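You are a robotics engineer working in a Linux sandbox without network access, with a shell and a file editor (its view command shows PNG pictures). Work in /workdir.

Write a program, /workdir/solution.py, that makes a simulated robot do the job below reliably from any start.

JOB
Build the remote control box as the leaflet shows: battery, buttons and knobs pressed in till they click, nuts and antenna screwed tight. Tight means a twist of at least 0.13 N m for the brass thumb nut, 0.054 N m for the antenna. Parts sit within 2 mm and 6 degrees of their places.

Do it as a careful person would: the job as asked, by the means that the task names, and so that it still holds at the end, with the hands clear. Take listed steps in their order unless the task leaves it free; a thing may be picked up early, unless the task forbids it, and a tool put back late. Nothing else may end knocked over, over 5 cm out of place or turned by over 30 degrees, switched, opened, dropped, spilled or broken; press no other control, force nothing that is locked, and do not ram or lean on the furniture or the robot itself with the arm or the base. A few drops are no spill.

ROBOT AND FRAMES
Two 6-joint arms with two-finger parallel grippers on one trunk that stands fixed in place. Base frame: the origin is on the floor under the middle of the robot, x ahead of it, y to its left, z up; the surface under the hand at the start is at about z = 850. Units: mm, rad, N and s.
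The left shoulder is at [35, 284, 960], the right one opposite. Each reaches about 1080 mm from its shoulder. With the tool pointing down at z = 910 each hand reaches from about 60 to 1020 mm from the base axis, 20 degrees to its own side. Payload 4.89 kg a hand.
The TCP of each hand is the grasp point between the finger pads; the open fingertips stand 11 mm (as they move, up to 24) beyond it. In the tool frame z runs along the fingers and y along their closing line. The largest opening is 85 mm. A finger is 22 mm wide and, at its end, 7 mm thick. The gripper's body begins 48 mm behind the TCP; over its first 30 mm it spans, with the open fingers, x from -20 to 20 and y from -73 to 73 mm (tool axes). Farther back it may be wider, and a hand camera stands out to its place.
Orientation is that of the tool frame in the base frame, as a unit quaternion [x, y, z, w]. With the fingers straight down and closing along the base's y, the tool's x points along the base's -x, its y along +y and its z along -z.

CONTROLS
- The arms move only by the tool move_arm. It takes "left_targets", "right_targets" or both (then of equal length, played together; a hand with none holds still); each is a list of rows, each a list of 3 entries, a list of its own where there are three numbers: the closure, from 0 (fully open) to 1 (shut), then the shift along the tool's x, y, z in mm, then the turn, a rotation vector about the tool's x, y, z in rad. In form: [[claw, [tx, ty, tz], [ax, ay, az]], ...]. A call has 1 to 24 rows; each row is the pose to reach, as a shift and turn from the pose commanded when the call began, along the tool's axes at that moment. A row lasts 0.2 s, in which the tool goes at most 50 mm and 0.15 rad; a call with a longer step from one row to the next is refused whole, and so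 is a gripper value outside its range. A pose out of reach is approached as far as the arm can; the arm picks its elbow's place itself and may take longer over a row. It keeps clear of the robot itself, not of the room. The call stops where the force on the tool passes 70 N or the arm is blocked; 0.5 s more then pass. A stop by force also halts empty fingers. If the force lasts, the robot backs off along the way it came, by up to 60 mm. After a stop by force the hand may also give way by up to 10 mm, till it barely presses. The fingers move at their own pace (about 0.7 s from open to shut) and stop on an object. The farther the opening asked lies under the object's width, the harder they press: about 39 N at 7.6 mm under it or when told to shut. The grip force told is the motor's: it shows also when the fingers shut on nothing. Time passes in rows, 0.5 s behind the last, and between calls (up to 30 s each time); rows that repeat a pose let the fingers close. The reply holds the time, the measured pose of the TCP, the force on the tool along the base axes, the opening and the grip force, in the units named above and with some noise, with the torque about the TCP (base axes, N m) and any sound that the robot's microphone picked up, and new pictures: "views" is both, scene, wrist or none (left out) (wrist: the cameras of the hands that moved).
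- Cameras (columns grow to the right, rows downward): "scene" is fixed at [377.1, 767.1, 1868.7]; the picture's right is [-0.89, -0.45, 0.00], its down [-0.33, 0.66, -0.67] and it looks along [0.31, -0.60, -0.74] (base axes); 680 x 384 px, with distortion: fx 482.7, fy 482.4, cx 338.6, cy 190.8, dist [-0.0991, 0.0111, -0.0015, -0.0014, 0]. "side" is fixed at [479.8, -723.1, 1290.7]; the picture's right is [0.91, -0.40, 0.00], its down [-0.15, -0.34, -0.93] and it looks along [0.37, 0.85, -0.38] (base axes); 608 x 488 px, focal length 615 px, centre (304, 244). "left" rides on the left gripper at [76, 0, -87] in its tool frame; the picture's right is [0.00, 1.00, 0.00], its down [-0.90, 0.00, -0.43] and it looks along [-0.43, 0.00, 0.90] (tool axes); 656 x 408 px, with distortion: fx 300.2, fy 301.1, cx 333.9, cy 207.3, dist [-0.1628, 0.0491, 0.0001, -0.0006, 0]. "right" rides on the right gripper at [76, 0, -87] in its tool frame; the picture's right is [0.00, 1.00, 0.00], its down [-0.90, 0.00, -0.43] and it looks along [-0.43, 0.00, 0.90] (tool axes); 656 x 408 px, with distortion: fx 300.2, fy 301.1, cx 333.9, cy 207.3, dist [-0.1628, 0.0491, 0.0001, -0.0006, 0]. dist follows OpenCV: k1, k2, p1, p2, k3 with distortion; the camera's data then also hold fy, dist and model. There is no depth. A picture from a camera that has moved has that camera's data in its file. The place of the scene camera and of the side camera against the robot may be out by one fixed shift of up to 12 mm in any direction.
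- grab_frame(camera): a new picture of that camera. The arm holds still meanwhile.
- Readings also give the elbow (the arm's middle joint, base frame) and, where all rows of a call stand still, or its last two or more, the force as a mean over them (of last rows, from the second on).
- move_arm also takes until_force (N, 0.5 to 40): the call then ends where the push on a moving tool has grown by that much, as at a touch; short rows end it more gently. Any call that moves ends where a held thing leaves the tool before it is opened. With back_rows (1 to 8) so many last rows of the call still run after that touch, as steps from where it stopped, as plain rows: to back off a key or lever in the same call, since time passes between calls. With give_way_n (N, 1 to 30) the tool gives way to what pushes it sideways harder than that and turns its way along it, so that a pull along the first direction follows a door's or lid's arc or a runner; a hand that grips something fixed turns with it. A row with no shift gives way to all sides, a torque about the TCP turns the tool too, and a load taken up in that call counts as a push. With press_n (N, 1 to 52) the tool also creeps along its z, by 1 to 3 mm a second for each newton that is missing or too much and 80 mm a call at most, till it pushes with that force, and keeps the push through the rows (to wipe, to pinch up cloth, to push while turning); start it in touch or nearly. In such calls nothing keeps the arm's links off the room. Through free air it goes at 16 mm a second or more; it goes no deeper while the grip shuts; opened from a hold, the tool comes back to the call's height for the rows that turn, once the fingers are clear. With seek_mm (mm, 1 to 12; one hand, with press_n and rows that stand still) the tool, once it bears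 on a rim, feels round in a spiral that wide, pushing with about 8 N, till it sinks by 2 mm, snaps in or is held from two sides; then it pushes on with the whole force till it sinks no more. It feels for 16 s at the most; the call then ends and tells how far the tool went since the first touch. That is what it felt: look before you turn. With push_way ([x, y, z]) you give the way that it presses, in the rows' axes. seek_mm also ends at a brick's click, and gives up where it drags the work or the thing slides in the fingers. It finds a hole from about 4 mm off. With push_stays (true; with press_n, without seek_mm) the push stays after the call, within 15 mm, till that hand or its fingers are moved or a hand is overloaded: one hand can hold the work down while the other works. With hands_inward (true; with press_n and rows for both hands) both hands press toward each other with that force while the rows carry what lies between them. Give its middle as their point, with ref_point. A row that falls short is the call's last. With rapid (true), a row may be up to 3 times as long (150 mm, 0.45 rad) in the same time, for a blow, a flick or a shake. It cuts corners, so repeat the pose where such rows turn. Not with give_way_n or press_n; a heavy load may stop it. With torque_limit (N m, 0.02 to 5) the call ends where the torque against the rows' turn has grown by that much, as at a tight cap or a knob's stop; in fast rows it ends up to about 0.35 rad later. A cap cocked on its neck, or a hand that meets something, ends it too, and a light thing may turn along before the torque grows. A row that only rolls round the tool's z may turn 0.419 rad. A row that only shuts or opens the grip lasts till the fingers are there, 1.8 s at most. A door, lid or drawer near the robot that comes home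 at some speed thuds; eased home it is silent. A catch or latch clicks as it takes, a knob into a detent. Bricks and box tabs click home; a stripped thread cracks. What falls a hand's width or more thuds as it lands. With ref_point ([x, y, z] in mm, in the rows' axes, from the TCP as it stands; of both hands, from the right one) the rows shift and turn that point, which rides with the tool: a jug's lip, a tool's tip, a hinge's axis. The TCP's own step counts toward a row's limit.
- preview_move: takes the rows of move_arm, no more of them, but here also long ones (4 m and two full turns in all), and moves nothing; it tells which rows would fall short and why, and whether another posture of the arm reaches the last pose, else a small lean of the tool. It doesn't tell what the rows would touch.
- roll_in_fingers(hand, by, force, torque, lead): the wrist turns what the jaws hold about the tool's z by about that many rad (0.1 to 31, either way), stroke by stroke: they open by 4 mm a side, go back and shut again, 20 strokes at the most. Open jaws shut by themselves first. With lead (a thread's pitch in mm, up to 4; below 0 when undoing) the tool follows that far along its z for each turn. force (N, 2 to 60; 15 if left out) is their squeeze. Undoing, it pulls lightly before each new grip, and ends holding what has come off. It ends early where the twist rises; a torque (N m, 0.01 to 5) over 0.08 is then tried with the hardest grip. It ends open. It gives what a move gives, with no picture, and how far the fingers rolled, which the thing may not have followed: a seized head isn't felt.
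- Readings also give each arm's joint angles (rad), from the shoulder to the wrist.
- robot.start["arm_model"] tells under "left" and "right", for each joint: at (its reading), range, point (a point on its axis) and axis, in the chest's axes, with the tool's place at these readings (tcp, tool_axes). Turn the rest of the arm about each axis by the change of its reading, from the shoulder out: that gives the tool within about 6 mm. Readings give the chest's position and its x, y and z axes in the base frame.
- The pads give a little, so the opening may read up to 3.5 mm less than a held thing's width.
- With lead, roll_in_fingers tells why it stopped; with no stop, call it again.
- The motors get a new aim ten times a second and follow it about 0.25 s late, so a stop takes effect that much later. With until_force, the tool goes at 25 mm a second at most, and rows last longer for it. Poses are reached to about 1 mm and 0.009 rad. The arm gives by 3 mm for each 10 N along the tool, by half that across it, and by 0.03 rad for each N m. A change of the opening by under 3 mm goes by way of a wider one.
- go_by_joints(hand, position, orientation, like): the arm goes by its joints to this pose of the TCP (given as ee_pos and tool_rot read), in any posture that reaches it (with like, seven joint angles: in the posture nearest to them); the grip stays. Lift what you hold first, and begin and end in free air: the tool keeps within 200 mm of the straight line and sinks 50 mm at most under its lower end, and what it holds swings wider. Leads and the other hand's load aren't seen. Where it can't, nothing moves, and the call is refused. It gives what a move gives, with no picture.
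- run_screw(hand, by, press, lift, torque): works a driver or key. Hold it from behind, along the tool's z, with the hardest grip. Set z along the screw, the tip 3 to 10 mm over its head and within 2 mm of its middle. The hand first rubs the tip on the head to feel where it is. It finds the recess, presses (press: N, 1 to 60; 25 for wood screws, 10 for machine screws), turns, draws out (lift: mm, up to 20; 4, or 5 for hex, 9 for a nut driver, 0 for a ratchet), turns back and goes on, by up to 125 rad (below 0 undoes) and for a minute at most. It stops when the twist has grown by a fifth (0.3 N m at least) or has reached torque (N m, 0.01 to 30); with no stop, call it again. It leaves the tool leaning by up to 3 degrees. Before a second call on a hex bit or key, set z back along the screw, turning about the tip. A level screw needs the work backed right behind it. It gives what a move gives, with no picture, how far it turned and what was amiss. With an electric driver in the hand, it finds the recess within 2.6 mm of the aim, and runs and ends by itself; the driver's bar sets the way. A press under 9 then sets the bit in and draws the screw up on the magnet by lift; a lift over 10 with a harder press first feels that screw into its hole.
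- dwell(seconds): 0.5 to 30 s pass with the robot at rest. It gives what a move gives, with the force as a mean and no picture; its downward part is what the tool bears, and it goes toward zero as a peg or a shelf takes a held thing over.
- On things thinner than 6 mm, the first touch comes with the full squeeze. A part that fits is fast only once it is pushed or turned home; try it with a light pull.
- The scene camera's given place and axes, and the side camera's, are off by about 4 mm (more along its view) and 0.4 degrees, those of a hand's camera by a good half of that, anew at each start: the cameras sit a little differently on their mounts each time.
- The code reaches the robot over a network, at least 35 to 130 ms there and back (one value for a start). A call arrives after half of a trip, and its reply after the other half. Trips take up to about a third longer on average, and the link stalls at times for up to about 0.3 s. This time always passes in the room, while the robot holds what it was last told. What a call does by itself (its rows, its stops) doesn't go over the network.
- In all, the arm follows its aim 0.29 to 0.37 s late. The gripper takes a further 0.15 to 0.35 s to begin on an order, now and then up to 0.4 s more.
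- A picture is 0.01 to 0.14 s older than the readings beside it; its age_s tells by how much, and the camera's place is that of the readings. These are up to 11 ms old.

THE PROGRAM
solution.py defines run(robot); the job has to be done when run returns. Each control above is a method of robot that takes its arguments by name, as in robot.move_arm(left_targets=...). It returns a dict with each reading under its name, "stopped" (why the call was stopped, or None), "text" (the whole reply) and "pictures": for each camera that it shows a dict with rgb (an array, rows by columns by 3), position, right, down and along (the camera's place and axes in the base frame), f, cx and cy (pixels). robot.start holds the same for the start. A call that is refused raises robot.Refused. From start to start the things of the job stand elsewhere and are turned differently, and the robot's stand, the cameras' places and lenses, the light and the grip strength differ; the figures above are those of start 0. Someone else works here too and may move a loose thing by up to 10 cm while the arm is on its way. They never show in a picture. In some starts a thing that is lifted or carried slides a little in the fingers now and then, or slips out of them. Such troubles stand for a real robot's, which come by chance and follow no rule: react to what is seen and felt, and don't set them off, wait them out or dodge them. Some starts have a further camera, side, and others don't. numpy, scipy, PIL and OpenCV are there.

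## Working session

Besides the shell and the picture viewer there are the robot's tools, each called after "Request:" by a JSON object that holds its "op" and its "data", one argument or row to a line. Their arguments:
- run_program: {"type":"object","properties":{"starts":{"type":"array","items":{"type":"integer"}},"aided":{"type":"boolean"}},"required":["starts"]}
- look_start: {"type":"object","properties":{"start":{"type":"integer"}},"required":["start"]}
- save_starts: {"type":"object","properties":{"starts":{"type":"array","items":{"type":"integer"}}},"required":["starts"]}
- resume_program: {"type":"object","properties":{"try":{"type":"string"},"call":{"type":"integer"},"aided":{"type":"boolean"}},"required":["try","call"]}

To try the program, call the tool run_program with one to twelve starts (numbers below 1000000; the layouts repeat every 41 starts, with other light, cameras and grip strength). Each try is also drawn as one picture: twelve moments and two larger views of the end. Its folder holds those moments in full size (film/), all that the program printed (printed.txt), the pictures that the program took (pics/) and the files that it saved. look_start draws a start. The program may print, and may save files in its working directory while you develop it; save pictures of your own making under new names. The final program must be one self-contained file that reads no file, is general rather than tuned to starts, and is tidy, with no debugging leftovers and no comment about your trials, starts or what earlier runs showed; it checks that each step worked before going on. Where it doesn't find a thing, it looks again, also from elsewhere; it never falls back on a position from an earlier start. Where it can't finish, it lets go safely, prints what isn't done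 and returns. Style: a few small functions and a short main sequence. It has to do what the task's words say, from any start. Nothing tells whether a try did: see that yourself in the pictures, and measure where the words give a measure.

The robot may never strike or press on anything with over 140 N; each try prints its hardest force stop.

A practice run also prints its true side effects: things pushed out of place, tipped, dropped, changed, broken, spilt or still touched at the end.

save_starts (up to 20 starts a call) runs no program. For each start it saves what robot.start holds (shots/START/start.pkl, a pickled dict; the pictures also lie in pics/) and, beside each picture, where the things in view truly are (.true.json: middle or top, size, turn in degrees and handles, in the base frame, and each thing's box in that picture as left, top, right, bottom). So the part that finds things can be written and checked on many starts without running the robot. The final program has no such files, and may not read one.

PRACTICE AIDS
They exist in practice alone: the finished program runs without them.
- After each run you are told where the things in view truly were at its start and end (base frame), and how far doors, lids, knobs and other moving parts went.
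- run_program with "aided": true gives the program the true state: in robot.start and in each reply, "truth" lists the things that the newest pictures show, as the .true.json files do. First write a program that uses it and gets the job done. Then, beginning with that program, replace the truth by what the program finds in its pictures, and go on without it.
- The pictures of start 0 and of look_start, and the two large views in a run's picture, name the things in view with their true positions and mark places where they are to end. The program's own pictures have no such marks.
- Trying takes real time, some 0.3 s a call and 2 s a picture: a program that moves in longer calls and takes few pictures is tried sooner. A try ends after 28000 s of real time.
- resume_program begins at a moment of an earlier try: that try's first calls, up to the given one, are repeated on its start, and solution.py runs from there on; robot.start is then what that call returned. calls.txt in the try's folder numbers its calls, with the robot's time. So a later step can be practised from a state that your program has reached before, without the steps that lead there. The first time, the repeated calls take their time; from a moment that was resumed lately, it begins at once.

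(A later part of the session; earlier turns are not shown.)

View /workdir/v/a.png

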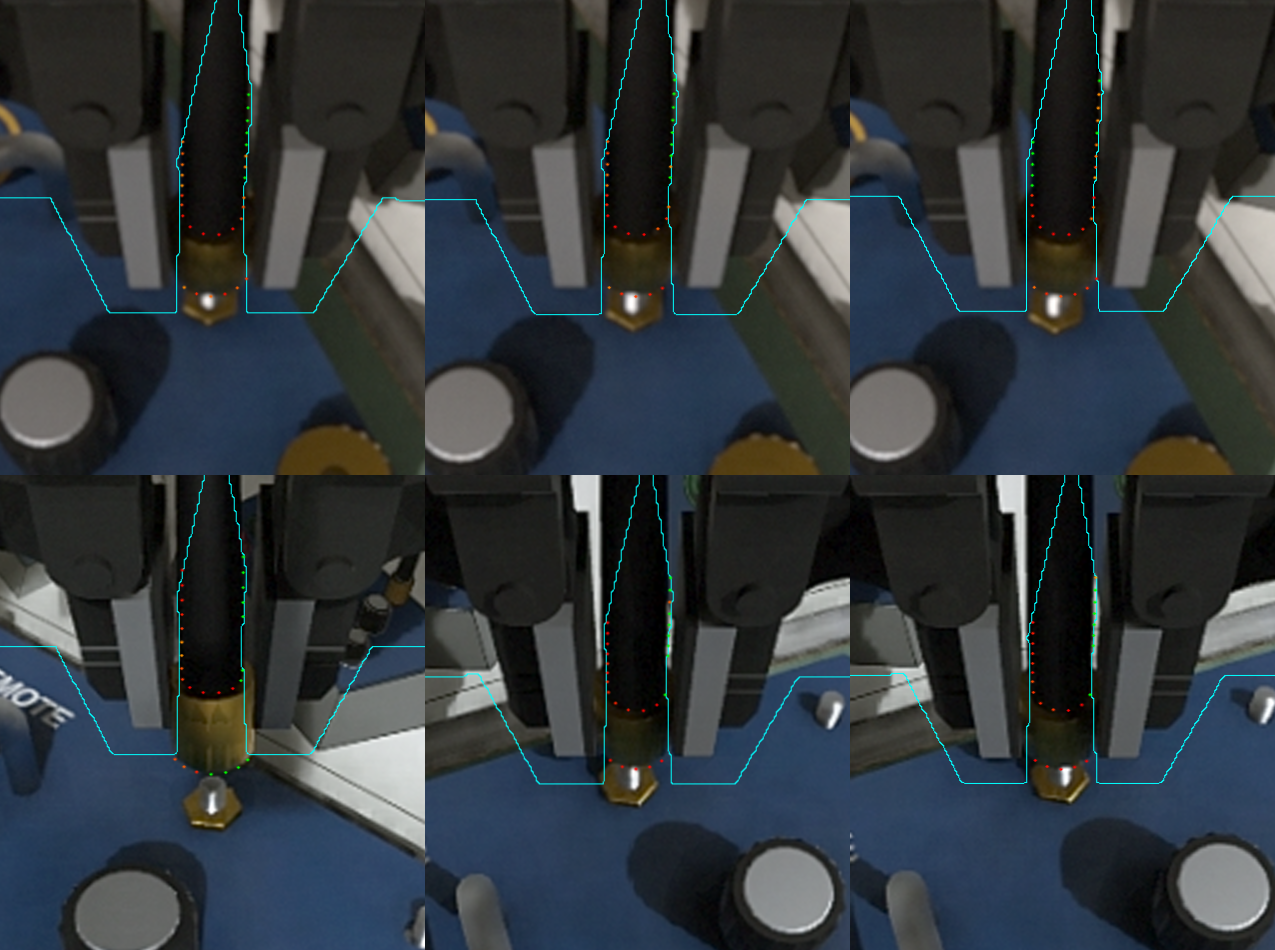

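```bash
cd /workdir; ls; wc -l src/*; cat src/a_*.py src/b_*.py
```

```text
build.py
dev
old
pics
runs
shots
solution.py
src
start0
tab.py
v
vw.py
  100 src/a_geometry.py
   91 src/b_shapes.py
  194 src/c_vision.py
  238 src/d_motion.py
  218 src/e_bench.py
  138 src/f_plan.py
  276 src/g_steps.py
 1255 total
"""Build the remote control box: battery, panel, thumb nuts, buttons, knobs and antenna.

Lengths are in mm and angles in degrees. A pose is a 4 x 4 matrix in the robot's base frame.
Things are modelled as convex pieces; the same models serve to find them in the pictures and to
keep the hands clear of them.
"""
import itertools
import re
from collections import namedtuple

import cv2
import numpy as np
from scipy import ndimage
from scipy.linalg import block_diag
from scipy.spatial import ConvexHull
from scipy.spatial.transform import Rotation

TABLE = 850.0
UP = np.array([0.0, 0.0, 1.0])


class Trouble(Exception):
    """A step did not work."""


# ---------------------------------------------------------------- geometry

def shift(x=0.0, y=0.0, z=0.0):
    pose = np.eye(4)
    pose[:3, 3] = x, y, z
    return pose


def turn(vector):
    """Pose (or poses) turned by a rotation vector (or vectors)."""
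    vector = np.asarray(vector, float)
    pose = np.tile(np.eye(4), vector.shape[:-1] + (1, 1))
    pose[..., :3, :3] = Rotation.from_rotvec(vector, degrees=True).as_matrix()
    return pose


def nudge(change):
    """Pose (or poses) from a shift followed by a rotation vector."""
    pose = turn(np.asarray(change)[..., 3:6])
    pose[..., :3, 3] = np.asarray(change)[..., :3]
    return pose


def spin(angle):
    return turn(np.multiply.outer(angle, UP))


def pitch(angle):
    return turn(np.multiply.outer(angle, [0, 1, 0]))


def apply(pose, points):
    return np.asarray(points, float) @ np.swapaxes(pose[..., :3, :3], -1, -2) + pose[..., None, :3, 3]


def place_of(pose):
    return pose[..., :3, 3]


def tilt_of(pose):
    """How far the z axis leans from the vertical, up or down."""
    return np.degrees(np.arccos(np.clip(np.abs(pose[..., 2, 2]), 0, 1)))


def rotation_of(pose):
    return Rotation.from_matrix(pose[..., :3, :3]).as_rotvec(degrees=True)


def raised(pose, height):
    return shift(z=height) @ pose


def unit(vector):
    return vector / np.linalg.norm(vector, axis=-1, keepdims=True)


def distance(a, b):
    return np.linalg.norm(np.subtract(a, b), axis=-1)


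def grid(*ranges):
    return np.array(list(itertools.product(*ranges)), float)


def lathe(*profile, at=(0, 0)):
    """Corners of a round piece; the profile is a list of (radius, height)."""
    angles = np.linspace(0, 2 * np.pi, 24, endpoint=False)
    return np.array([(at[0] + r * np.cos(a), at[1] + r * np.sin(a), z) for r, z in profile for a in angles])


def disc(radius):
    return cv2.getStructuringElement(cv2.MORPH_ELLIPSE, (2 * radius + 1,) * 2)


DOWN = pitch(180)


# ---------------------------------------------------------------- shapes

class Piece:
    """A convex piece of a thing, with the colour that sets it off (None: no outline to look for).
    A piece without thickness is a mark on a face."""

    def __init__(self, colour, corners):
        self.colour, self.corners = colour, corners
        self.solid = np.ptp(corners[:, 2]) > 0
        self.planes = np.unique(ConvexHull(corners).equations.round(5), axis=0) if self.solid else None

    def crossing(self, origin, ways):
        """Where lines enter and leave the piece; they miss it where the first is not the smaller."""
        rate = ways @ self.planes[:, :3].T + 1e-9
        at = -(origin @ self.planes[:, :3].T + self.planes[:, 3]) / rate
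        return np.where(rate < 0, at, -np.inf).max(-1), np.where(rate > 0, at, np.inf).min(-1)


RINGS = {'yellow': (-26, 6), 'blue': (-26, -32), 'green': (-62, 6), 'red': (-62, -32)}
SHAFTS = [(51, 6), (30, -32), (72, -32)]
STUDS = [(-82, 43), (82, 43)]
POST = (36, 43)
BOARD_TOP, CASE_FLOOR, PANEL_FACE = 9, 12, 58
LEAFLET = shift(0, 101, 0) @ turn([58, 0, 0])

# A shape's origin is the middle of its foot. The panel's is the middle of its face, the leaflet's is the
# middle of its face's lower edge, and those of the case, the board and the furniture lie on the table.
SHAPES = {kind: [Piece(*piece) for piece in pieces] for kind, pieces in {
    **{colour + ' button': [(colour, lathe((10.1, 0), (11.6, 1.5), (12, 20))), (colour, lathe((13.3, 20), (13.9, 21.2), (12.8, 23))),
                            (colour, lathe((10.4, 23), (10.4, 26), (7, 27.5)))] for colour in RINGS},
    'nut': [('yellow', lathe((9, 0), (9.7, 1), (9.8, 11), (9.4, 11.6))), ('any', lathe((9.6, 11.7))), ('dark', lathe((2.5, 11.7)))],
    'knob': [('dark', lathe((9.9, 0), (9.9, 14), (9.2, 15.7))), ('light', lathe((7.8, 15.8)))],
    'antenna': [('yellow', lathe((7.3, 0), (7.3, 15.6))), ('black', lathe((5, 15.6), (3.8, 62), (2, 65)))],
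    'battery': [('red', grid([-21, -9], [-13, 13], [0, 17.1])), ('red', grid([-21, -9], [-13, 13], [17.2])),
                ('any', grid([-9, 24.2], [-13, 13], [0, 17.1]))],
    'panel': [('navy', grid([-95, 95], [-58, 58], [-3, 0])),
              *[(colour, lathe((16.5, 0.1), at=at)) for colour, at in RINGS.items()],
              *[('not ' + colour, lathe((14.3, 0.1), at=at)) for colour, at in RINGS.items()],
              ('light', grid([-65, -7], [38.8, 45.2], [0.1])), ('light', grid([40.3, 61.7], [-13.2, -8.8], [0.1])),
              ('light', grid([20.4, 39.6], [-52.2, -47.2], [0.1])), ('light', grid([61.3, 82.7], [-52, -47], [0.1])),
              *[('dark', lathe((2.8, 0.1), at=at)) for at in STUDS],
              (None, grid([-1, 5], [-39, 27], [0, 27])), (None, lathe((6, 0), (3, 8), at=POST)),
              *[(None, lathe((6, 0), (3, 14.5), at=at)) for at in SHAFTS], (None, grid([20, 82], [-42, 16], [-12, -3]))],
    'case': [('green', grid([-80, -14.3], [-44, 26], [13, 14.5])), ('red', grid([7.7, 13.8], [-21.4, 4.8], [12, 27.3])),
             ('dark', grid([13.1, 66.6], [-23.6, 8.3], [11.5, 19])),
             *[piece for x, y in (([-95, 95], [-58, -55]), ([-95, 95], [55, 58]), ([-95, -92], [-58, 58]), ([92, 95], [-58, 58]))
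               for piece in ((None, grid(x, y, [9, 53.9])), ('light', grid(x, y, [54])))],
             *[(None, grid([x - 10, x + 10], [y - 10, y + 12], [12, 54])) for x, y in STUDS],
             *[(None, lathe((2.5, 54), (2.5, 63), at=at)) for at in STUDS],
             (None, grid([-92, 92], [-55, 55], [9, 12]))],
    'closed case': [(None, grid([-93, 93], [-56, 56], [9, 54])), *[(None, lathe((2.5, 54), (2.5, 63), at=at)) for at in STUDS]],
    'board': [('greenish', grid([-312, 312], [-92, 92], [0, BOARD_TOP]))],
    'leaflet': [('dark', grid([78.5, 190], [16, 83], [0.1])),
                (None, np.vstack([grid([-211, 211], [0, 313], [0]), grid([-211, 211], [105], [-168])]))],
    'furniture': [(None, grid([-265, 265], [320, 500], [0, 355])), (None, grid([-900, 900], [465, 600], [0, 900])),
                  (None, grid([-500, -355], [-70, 50], [0, 65]))],
}.items()}


class Thing:
    """A shape at a pose."""

    def __init__(self, kind, pose, pieces=None):
        self.kind, self.pose, self.pieces = kind, pose, pieces or SHAPES[kind]

    def at(self, pose):
        return Thing(self.kind, pose, self.pieces)

    def joined(self, kind, seat):
        """This thing with a part in its seat."""
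        return Thing(self.kind, self.pose, self.pieces + [Piece(piece.colour, piece.corners + seat) for piece in SHAPES[kind]])

    def point(self, x=0, y=0, z=0):
        return place_of(self.pose @ shift(x, y, z))

    @property
    def corners(self):
        return apply(self.pose, np.vstack([piece.corners for piece in self.pieces]))

    @property
    def middle(self):
        """The middle of the pieces in the thing's main colour."""
        return self.point(*np.vstack([piece.corners for piece in self.pieces if piece.colour == self.pieces[0].colour]).mean(0))

    def hides(self, points, eye):
        back = np.linalg.inv(self.pose)
        eye, points = apply(back, [eye]), apply(back, points)
        spans = [piece.crossing(eye, points - eye) for piece in self.pieces if piece.solid]
        return np.any([(enter < leave) & (enter < 1) & (leave > 0) for enter, leave in spans], axis=0)
```

```bash
cd /workdir; cat src/c_*.py src/d_*.py
```

```text
# ---------------------------------------------------------------- seeing

def strength(colour, rgb):
    """How strongly each pixel shows a colour: hues run from 0 to 1, shades are logarithms."""
    if colour.startswith('not '):
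        return -strength(colour[4:], rgb)
    r, g, b = np.moveaxis(np.log(rgb + 3), -1, 0)
    light = np.log(rgb.sum(-1) + 9)
    if colour in ('light', 'dark', 'black', 'any'):
        return {'light': light, 'dark': -light, 'black': 3 * (r - g) - light, 'any': 0 * light}[colour]
    terms = {'red': [1.5 * (r - g - 0.5)], 'green': [2 * (g - r - 0.35), 2 * (g - b - 0.35)], 'blue': [2 * (b - g - 0.35)],
             'yellow': [1.5 * (g - b - 0.4), 4 * (0.65 - r + g), 4 * (r - g + 0.15)],
             'navy': [2 * (b - r)], 'greenish': [6 * (g - r), 6 * (g - b)]}[colour]
    return np.clip(np.min(terms, axis=0), 0, 1)


class Camera:
    """What is known of how a camera sits off its given place: a shift and a turn, and their information matrix."""

    def __init__(self):
        self.offset = np.zeros(6)
        self.information = np.diag(1 / np.repeat([2.0, 0.2], 3) ** 2)


class View:
    """A picture with its camera."""

    def __init__(self, picture, arm=None):
        self.camera = arm.camera if arm else Camera()
        self.given = shift(*picture['position'])
        self.given[:3, :3] = Rotation.from_matrix(np.column_stack([picture[k] for k in ('right', 'down', 'along')])).as_matrix()
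        self.focal = np.array([picture['f'], picture.get('fy', picture['f'])])
        self.middle = np.array([picture['cx'], picture['cy']])
        self.distortion = picture.get('dist', np.zeros(5))
        rgb = cv2.GaussianBlur(picture['rgb'].astype(np.float32), (0, 0), 0.7)
        pixels = rgb[::4, ::4].reshape(-1, 3) + 1
        grey = pixels[(np.ptp(pixels, axis=1) < 0.3 * pixels.max(1)) & (pixels.max(1) < 245) & (pixels.sum(1) > np.median(pixels.sum(1)))]
        white = np.median(grey / grey.mean(1, keepdims=True), axis=0) if len(grey) else np.ones(3)
        self.rgb = (rgb / white).astype(np.float32)
        self.free = np.zeros(rgb.shape[:2], np.uint8)
        self.free[3:-3, 3:-3] = 1
        if arm:
            self.hide_hand(arm.pose, arm.gap)

    def hide_hand(self, tool, gap):
        tip, half = tip_length(gap) + 1.5, gap / 2
        for side in ([1, 1, 1], [1, -1, 1]):
            finger = np.vstack([grid([-12, 12], [half - 1, half + 10], [tip]), grid([-12, 12], [half - 1, half + 16], [tip - 40])])
            link = np.vstack([grid([-15, 15], [half - 1, half + 33], [tip - 36]), grid([-21, 21], [0, 75], [-50])])
            for piece in (finger, link):
                self.hide(apply(tool, piece * side))

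    def hide(self, corners, margin=1):
        outline = cv2.convexHull(np.rint(self.project(corners)).astype(np.int32))
        cv2.polylines(cv2.fillConvexPoly(self.free, outline, 0), [outline], True, 0, margin)

    @property
    def pose(self):
        return self.given @ nudge(self.camera.offset)

    def project(self, points, pose=None):
        local = apply(np.linalg.inv(self.pose if pose is None else pose), points)
        x, y = np.moveaxis(local[..., :2] / np.maximum(local[..., 2:], 1), -1, 0)
        k1, k2, p1, p2, k3 = self.distortion
        r = np.minimum(x * x + y * y, 3)
        bulge = 1 + r * (k1 + r * (k2 + r * k3))
        bent = np.stack([x * bulge + 2 * p1 * x * y + p2 * (r + 2 * x * x), y * bulge + p1 * (r + 2 * y * y) + 2 * p2 * x * y], -1)
        return bent * self.focal + self.middle

    def sees(self, pixels):
        return ndimage.map_coordinates(self.free, [pixels[..., 1], pixels[..., 0]], order=0) > 0

    def sample(self, pixels):
        if not pixels.size:
            return np.zeros((*pixels.shape[:2], 3))
        return cv2.remap(self.rgb, pixels.astype(np.float32), None, cv2.INTER_LINEAR, borderMode=cv2.BORDER_REPLICATE)


def outline(thing, view):
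    """Yield for each coloured piece the points of its visible outline, and points just outside these."""
    eye = place_of(np.linalg.inv(thing.pose) @ view.pose)
    for piece in thing.pieces:
        if piece.colour is None or not (piece.solid or unit(eye - piece.corners[0])[2] > 0.2):
            continue
        local = apply(np.linalg.inv(view.pose) @ thing.pose, piece.corners)
        order = cv2.convexHull((local[:, :2] / local[:, 2:]).astype(np.float32), returnPoints=False).ravel()
        loop = piece.corners[np.append(order, order[0])]
        run = np.append(0, np.cumsum(distance(loop[1:], loop[:-1])))
        count = int(np.clip(run[-1] / 2.5, 12, 90))
        at = (np.arange(count) + 0.5) * run[-1] / count
        edge = np.searchsorted(run, at) - 1
        tangents = unit(loop[edge + 1] - loop[edge])
        points = loop[edge] + tangents * (at - run[edge])[:, None]
        outside = points + 0.6 * unit(np.cross(tangents, points - eye))
        shown = np.ones(count, bool)
        for other in thing.pieces:
            if other.solid and other is not piece:
                enter, leave = other.crossing(eye, outside - eye)
                shown &= (enter >= leave) | ((enter > 0.992) & (other.colour != piece.colour))
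        yield piece.colour, points[shown], outside[shown]


def find_edges(thing, view, reach):
    """Look for the thing's outline within so many pixels: a sharp change with the right colour on the inside.
    Returns its points, their normals in the picture, the pixels where it was found, how clear and how far off."""
    found = [np.zeros((0, 9))]
    offsets = np.arange(-reach - 2, reach + 2.1, 0.5)
    for colour, points, outside in outline(thing, view):
        pixels, beyond = view.project(apply(thing.pose, np.stack([points, outside])))
        normals = unit(beyond - pixels)
        rgb = view.sample(pixels[:, None] + normals[:, None] * offsets[:, None])
        shade = strength(colour, rgb)
        gate = np.clip(3 * (shade[:, :-8] - shade[:, 8:]), 0, 1) if colour != 'any' else 0.8
        sharp = distance(np.log(rgb[:, 2:-6] + 4), np.log(rgb[:, 6:-2] + 4))
        steps, slopes = gate * np.tanh(2.5 * sharp), distance(rgb[:, 3:-5], rgb[:, 5:-3])
        rows, best = np.arange(len(steps)), (steps * np.exp(-(offsets[4:-4] / reach) ** 2 / 4)).argmax(1)
        slopes *= np.abs(np.arange(steps.shape[1]) - best[:, None]) < 5
        near = np.maximum(slopes - 0.7 * slopes.max(1, keepdims=True), 0)
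        miss = (near * offsets[4:-4]).sum(1) / (near.sum(1) + 1e-9)
        rows = np.column_stack([points, normals, pixels + normals * miss[:, None], steps[rows, best], miss])
        found.append(rows[view.sees(pixels)])
    found = np.vstack(found)
    return found[:, :3], found[:, 3:5], found[:, 5:7], found[:, 7], found[:, 8]


def fit(thing, views, freedom, reaches=(8, 5, 3, 2, 2), calibrate=False):
    """Move a thing until its outline lies on the edges in the views. `freedom` says how far its pose may
    be off along and about its own axes. With `calibrate` the camera's offset is refined too."""
    camera, change = views[0].camera, np.zeros(12)
    prior = block_diag(np.diag(1 / np.maximum(freedom, 1e-3) ** 2), camera.information)
    size, offset = 12 if calibrate else 6, camera.offset.copy()
    for reach in reaches:
        information, pull = prior[:size, :size].copy(), -(prior @ change)[:size]
        trials = change + np.vstack([np.zeros(12), 0.01 * np.eye(12)[:size]])
        poses = thing.pose @ nudge(trials)
        for view in views:
            points, normals, pixels, clear, miss = find_edges(thing.at(poses[0]), view, reach)
            cameras = view.given @ nudge(offset + trials[:, 6:]) if calibrate else view.pose
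            errors = ((view.project(apply(poses, points), cameras) - pixels) * normals).sum(-1)
            slopes = (errors[1:] - errors[0]) / 0.01
            weights = clear ** 2 / (1 + (3 * miss / reach) ** 2)
            information += slopes * weights @ slopes.T
            pull -= slopes * weights @ errors[0]
        change[:size] += np.linalg.solve(information, pull)
        if calibrate:
            camera.offset = offset + change[6:]
    if calibrate:
        camera.information = np.linalg.inv(np.linalg.inv(information)[6:, 6:])
    return thing.at(thing.pose @ nudge(change))


def support(thing, views):
    """The share of the thing's outline that the views bear out; a short outline counts for less."""
    clear, miss = np.hstack([find_edges(thing, view, 3)[3:] for view in views])
    return float((clear * np.exp(-(miss / 1.5) ** 2)).sum() / (len(clear) + 12))


class Mosaic:
    """Views redrawn as seen from above. The area is given by a pose and half its sides. `floor` lifts its
    points to the surface of interest; what lies behind the `hidden` things is left out."""

    def __init__(self, views, centre, sides, cell, floor=None, hidden=()):
        self.centre, self.cell = centre, cell
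        self.x, self.y = np.meshgrid(*[np.arange(-side, side, cell) for side in sides])
        points = apply(centre, np.stack([self.x, self.y, 0 * self.x], -1))
        if floor:
            points[..., 2] = floor(points)
        self.layers = []
        for view in views:
            pixels = view.project(points)
            shown = np.ones(points[::4, ::4].shape[:2], np.uint8)
            for thing in hidden:
                shown[thing.hides(points[::4, ::4], place_of(view.pose))] = 0
            shown = cv2.resize(cv2.erode(shown, None), self.x.shape[::-1], interpolation=cv2.INTER_NEAREST)
            self.layers.append((view.sample(pixels), view.sees(pixels) * shown.astype(np.float32)))

    def search(self, kind, colour, yaws=(0,), rim=6, least=0.15):
        """Poses where the shape's pieces of this colour stand out against a rim around them, the best first."""
        corners = np.vstack([piece.corners for piece in SHAPES[kind] if piece.colour == colour])
        count = sum(seen for _, seen in self.layers)
        image = sum(strength(colour, rgb) * seen for rgb, seen in self.layers) / np.maximum(count, 1)
        half, scores = int((distance(corners[:, :2], 0).max() + rim) / self.cell) + 1, []
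        for yaw in yaws:
            inside = np.zeros((2 * half + 1,) * 2, np.float32)
            cv2.fillConvexPoly(inside, cv2.convexHull(np.rint(apply(spin(yaw), corners)[:, :2] / self.cell + half).astype(np.int32)), 1)
            around = cv2.dilate(inside, disc(round(rim / self.cell))) - inside
            sums, seen = [np.array([cv2.filter2D(layer, -1, mask / mask.sum(), borderType=cv2.BORDER_CONSTANT) for mask in (inside, around)])
                          for layer in (image, np.minimum(count, 1))]
            scores.append(np.subtract(*(sums / (seen + 1e-3))) * np.clip(2 * seen.min(0) - 0.5, 0, 1))
        score, which = np.max(scores, 0), np.argmax(scores, 0)
        peaks = zip(*np.nonzero((score == ndimage.maximum_filter(score, int(16 / self.cell))) & (score > least)))
        return [self.centre @ shift(self.x[p], self.y[p]) @ spin(yaws[which[p]]) for p in sorted(peaks, key=lambda p: -score[p])]


# ---------------------------------------------------------------- keeping clear

def tip_length(opening):
    """How far the fingertips stand beyond the TCP."""
    return np.sqrt(57 ** 2 - (opening / 2 - 5) ** 2) - 32


def finger_points(opening):
    """Points on the outside of both fingers, in the tool frame."""
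    points = []
    for back in np.arange(0, 49, 4):
        thickness = np.interp(back, [0, 5, 48], [7, 12.5, 30.5])
        outline = [(x, 1) for x in np.linspace(-11, 11, 7)] + list(grid([-11, 11], [0, 0.35, 0.7]))
        points += [(x, side * (opening / 2 + share * thickness), tip_length(opening) - back)
                   for x, share in outline for side in (-1, 1)]
    return np.array(points)


def body_points(opening):
    """Points on the gripper's body, its camera and the flange, in the tool frame."""
    half = max(63, opening / 2 + 31)
    return np.vstack([grid(np.linspace(-20, 20, 4), np.linspace(-half, half, 11), [-28 - opening / 6]),
                      grid([-20, 20], np.linspace(-half, half, 9), [-55, -78]),
                      grid(np.linspace(35, 102, 6), np.linspace(-25, 25, 4), [-72, -98, -125]),
                      lathe((42, -85), (42, -115), (55, -145), (55, -190))])


class Room:
    """A height map of all that the hands must not touch."""
    CORNER = np.array([100, -900])
    MARGINS = [(1, 7), (3, 11), (8, 20)]

    def __init__(self):
        self.front = np.array([-1.0, 0, 0])
        self.furnish([])
        self.update([])

    def raise_to(self, heights, things):
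        for thing, piece in [(thing, piece) for thing in things for piece in thing.pieces if piece.solid]:
            corners = apply(thing.pose, piece.corners) - [*self.CORNER, 0]
            low, high = np.clip([corners.min(0)[:2], corners.max(0)[:2] + 2], 0, heights.shape).astype(int)
            x, y = np.ogrid[low[0]:high[0], low[1]:high[1]]
            top, bottom = np.inf, -np.inf
            for a, b, c, d in np.unique(ConvexHull(corners).equations.round(5), axis=0):
                level = -(a * x + b * y + d) / (c or 1e-6)
                top, bottom = (np.minimum(top, level), bottom) if c >= 0 else (top, np.maximum(bottom, level))
            heights[x, y] = np.maximum(heights[x, y], np.where(top >= bottom, top, 0))
        return heights

    def furnish(self, things):
        self.fixed = self.raise_to(np.full((1400, 1800), TABLE, np.float32), things)

    def update(self, things):
        heights, self.maps, grown = self.raise_to(self.fixed.copy(), things), {}, 0
        for margin in sorted(np.ravel(self.MARGINS)):
            heights = cv2.dilate(heights, disc(margin - grown))
            self.maps[margin], grown = heights, margin

    def above(self, points, margin):
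        """Height of the points over all that stands within the margin."""
        cells = np.clip(np.rint(points[..., :2]).astype(int) - self.CORNER, 0, np.subtract(self.fixed.shape, 1))
        return points[..., 2] - self.maps[margin][cells[..., 0], cells[..., 1]]

    def clearance(self, arm, poses, opening):
        """For each tool pose 0 if the hand would touch something, else 1 (barely clear) to 3 (well clear)."""
        fingers = apply(poses, finger_points(opening))
        body = np.concatenate([apply(poses, body_points(opening)), arm.wrist_points(poses)], axis=-2)
        return sum((self.above(fingers, near).min(-1) > 0.7) & (self.above(body, far).min(-1) > far)
                   for near, far in self.MARGINS)


# ---------------------------------------------------------------- the arms

class Arm:
    """One arm with its gripper and camera. It keeps track of the commanded pose, called the aim."""

    def __init__(self, robot, name, room):
        self.robot, self.name, self.room = robot, name, room
        self.side = 1 if name == 'left' else -1
        self.base = np.add(robot.start['chest position'], robot.start['arm_model'][name]['point'][0])
        self.camera, self.clicked, self.parking = Camera(), False, shift(320, 600 * self.side, 1120) @ DOWN
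        self.read(robot.start)
        self.aim, self.opening, self.held = self.pose, 85.0, None

    def read(self, reply):
        self.pose = shift(*reply[self.name + '_ee_pos'])
        self.pose[:3, :3] = Rotation.from_quat(reply[self.name + '_tool_rot']).as_matrix()
        self.force = np.array(reply[self.name + '_contact_force'])
        self.torque = np.array(reply[self.name + '_ft_torque'])
        self.gap, self.text, self.stopped = reply[self.name + '_finger_gap'], reply['text'], reply['stopped']
        self.clicked |= bool(re.search('heard.*(snap|click)', self.text))

    def wrist(self, place, along):
        """The wrist's centre, the axis of its middle joint and the normal of the arm's plane."""
        centre = place - 242 * along
        out = (centre - self.base)[..., :2]
        swing = np.arctan2(out[..., 1], out[..., 0]) + self.side * np.arcsin(134 / np.maximum(distance(out, 0), 134))
        normal = np.stack([-np.sin(swing), np.cos(swing), 0 * swing], -1)
        return centre, unit(np.cross(along, normal)), normal

    def wrist_points(self, poses):
        centre, axis, normal = self.wrist(place_of(poses), poses[..., :3, 2])
        joints = np.stack([centre, centre - 100 * axis, centre - 100 * axis + 134 * self.side * normal], -2)
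        ball = lathe((30, -55), (65, -20))[::2]
        return (joints[..., None, :] + ball).reshape(*joints.shape[:-2], -1, 3)

    def stretch(self, place, along):
        """Distance from the shoulder to the forearm's end."""
        centre, axis, normal = self.wrist(place, along)
        return distance(centre - 100 * axis + 134 * self.side * normal, self.base)

    def roll(self, poses):
        """Angle of the last joint."""
        _, axis, _ = self.wrist(place_of(poses), poses[..., :3, 2])
        return np.degrees(np.arctan2((axis * poses[..., :3, 1]).sum(-1), -(axis * poses[..., :3, 0]).sum(-1)))

    def reaches(self, poses):
        stretch = self.stretch(place_of(poses), poses[..., :3, 2])
        return (stretch < 803) & (stretch > 280) & (np.abs(self.roll(poses)) < 163)

    def posed(self, place, along, roll):
        """The tool pose with this direction and roll, drawn toward the shoulder until it is in reach."""
        while self.stretch(place, along) > 805:
            place = place - 2 * unit((place - self.base) * [1, 1, 0])
        _, axis, _ = self.wrist(place, along)
        x = -(turn(roll * along)[:3, :3] @ axis)
        pose = shift(*place)
        pose[:3, :3] = np.column_stack([x, np.cross(along, x), along])
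        return pose

    def line(self, start, goal, step=42):
        """Poses along a straight line, with the last joint kept away from its stops."""
        ends = np.array([[*place_of(p), *p[:3, 2], self.roll(p)] for p in (start, goal)])
        count = max(1, int(np.ceil(distance(*ends[:, :3]) / step)))
        while True:
            path = [self.posed(v[:3], unit(v[3:6]), v[6]) for v in np.linspace(*ends, count + 1)[1:-1]] + [goal]
            steps = np.linalg.inv([start] + path[:-1]) @ path
            if distance(rotation_of(steps), 0).max() < 8.3 and distance(place_of(steps), 0).max() < 48:
                return path
            count += 1

    def play(self, poses, **options):
        """Run through the poses, one a row. Returns whether the last was reached."""
        for first in range(0, len(poses), 24):
            chunk = np.array(poses[first:first + 24])
            steps = np.linalg.inv(self.aim) @ chunk
            rows, last = [], np.zeros(3)
            for move, angles in zip(place_of(steps), np.radians(rotation_of(steps))):
                last = angles - 2 * np.pi * unit(angles) if distance(angles, last) > np.pi else angles
                rows.append([1 - self.opening / 85, move.tolist(), last.tolist()])
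            self.read(self.robot.move_arm(**{self.name + '_targets': rows}, **options))
            way, self.aim = place_of(chunk[-1]) - place_of(self.aim), chunk[-1]
            if 'press_n' in options or re.search('measured one|out of reach', self.text):
                self.aim = self.pose
                return False
            if self.stopped:
                self.aim = shift(*way * ((place_of(self.pose) - place_of(self.aim)) @ way) / (way @ way + 1e-9)) @ self.aim
                return False
        return True

    def move(self, *poses):
        """Move through free air along straight lines. The arm scatters about its aim, so a small miss counts for little."""
        path = [p for start, goal in zip([self.aim, *poses], poses) for p in self.line(start, goal)]
        if not self.play(path):
            raise Trouble(f'the {self.name} arm was stopped: {self.stopped or "out of reach"}')
        error = np.linalg.inv(self.aim) @ self.pose
        error = np.append(place_of(error), rotation_of(error))
        self.aim = self.aim @ nudge(error if np.abs(error / [4, 4, 4, 1, 1, 1]).max() > 1 else 0.12 * error)

    def feel(self, goal, force, step=1.5):
        """Move in short rows until the goal or a touch of this force. Returns whether the goal was reached."""
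        return self.play(self.line(self.aim, goal, step), until_force=force)

    def grip(self, opening):
        self.opening = float(np.clip(opening, 0, 85))
        self.play([self.aim])

    def lifted(self, pose, height):
        place = place_of(pose) + UP * max(0, height - pose[2, 3])
        return self.posed(place, pose[:3, 2], self.roll(pose))

    def backed(self, pose, rise):
        """The pose drawn upward without moving along the closing line."""
        way = UP - pose[:3, 1] * pose[2, 1]
        return self.lifted(shift(*way * rise / way[2]) @ pose, 0)

    def is_clear(self, path):
        path, opening = np.array(path), max(self.opening, self.gap)
        points = finger_points(opening)[:26]
        if self.held:
            corners = self.held.at(np.eye(4)).corners
            box = grid(*[np.linspace(low, high, 2 + int((high - low) / 15)) for low, high in zip(corners.min(0), corners.max(0))])
            points = np.vstack([points, apply(self.held.pose, box)])
        return self.room.above(apply(path, points), 11).min() > 10 and self.room.clearance(self, path, opening).min() == 3

    def travel(self, goal):
        """Go to the goal on the lowest way that is well clear of everything."""
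        lowest = max(self.aim[2, 3], goal[2, 3])
        for climb, detour in sorted(grid(range(0, 200, 20), [0, 100, 200]).tolist(), key=lambda way: 2 * way[0] + way[1]):
            ends = [self.lifted(pose, lowest + climb) for pose in (self.aim, goal)]
            back = [shift(*detour * self.room.front) @ pose for pose in ends] if detour else []
            corners = [ends[0], *[self.lifted(pose, 0) for pose in back], ends[1]]
            if self.is_clear([p for a, b in zip(corners, corners[1:]) for p in [a] + self.line(a, b, 12)]):
                corners = [p for p in corners if min(np.abs(p - self.aim).max(), np.abs(p - goal).max()) > 0.1]
                return self.move(*corners, goal)
        raise Trouble('no clear way')

    def heading(self, point):
        return np.degrees(np.arctan2(*(point - self.base)[1::-1]))

    def viewpoint(self, point, standoff, roll):
        """A pose that points the tool at the point, as steeply as the arm can."""
        for lean, aside, more in sorted(grid(range(0, 61, 5), [0, -40, 40], range(0, 200, 25)).tolist(),
                                        key=lambda way: way[0] + abs(way[1]) / 4 + way[2] / 2):
            facing = spin(self.heading(point) + aside) @ pitch(-lean) @ spin(roll - aside) @ DOWN
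            pose = shift(*point) @ facing @ shift(z=-standoff - more)
            if self.reaches(pose) and self.is_clear([pose]):
                return pose
        raise Trouble('no place to look from')

    def look(self):
        return View(self.robot.grab_frame(camera=self.name)['pictures'][self.name], self)

    def look_at(self, point, standoff, rolls):
        views = []
        for roll in sorted(rolls, key=lambda roll: abs(roll + self.roll(self.aim))):
            self.travel(self.viewpoint(point, standoff, roll))
            views.append(self.look())
        return views

    def is_parked(self):
        return distance(place_of(self.pose), place_of(self.parking)) < 20

    def park(self):
        if not self.is_parked():
            self.travel(self.parking)
```

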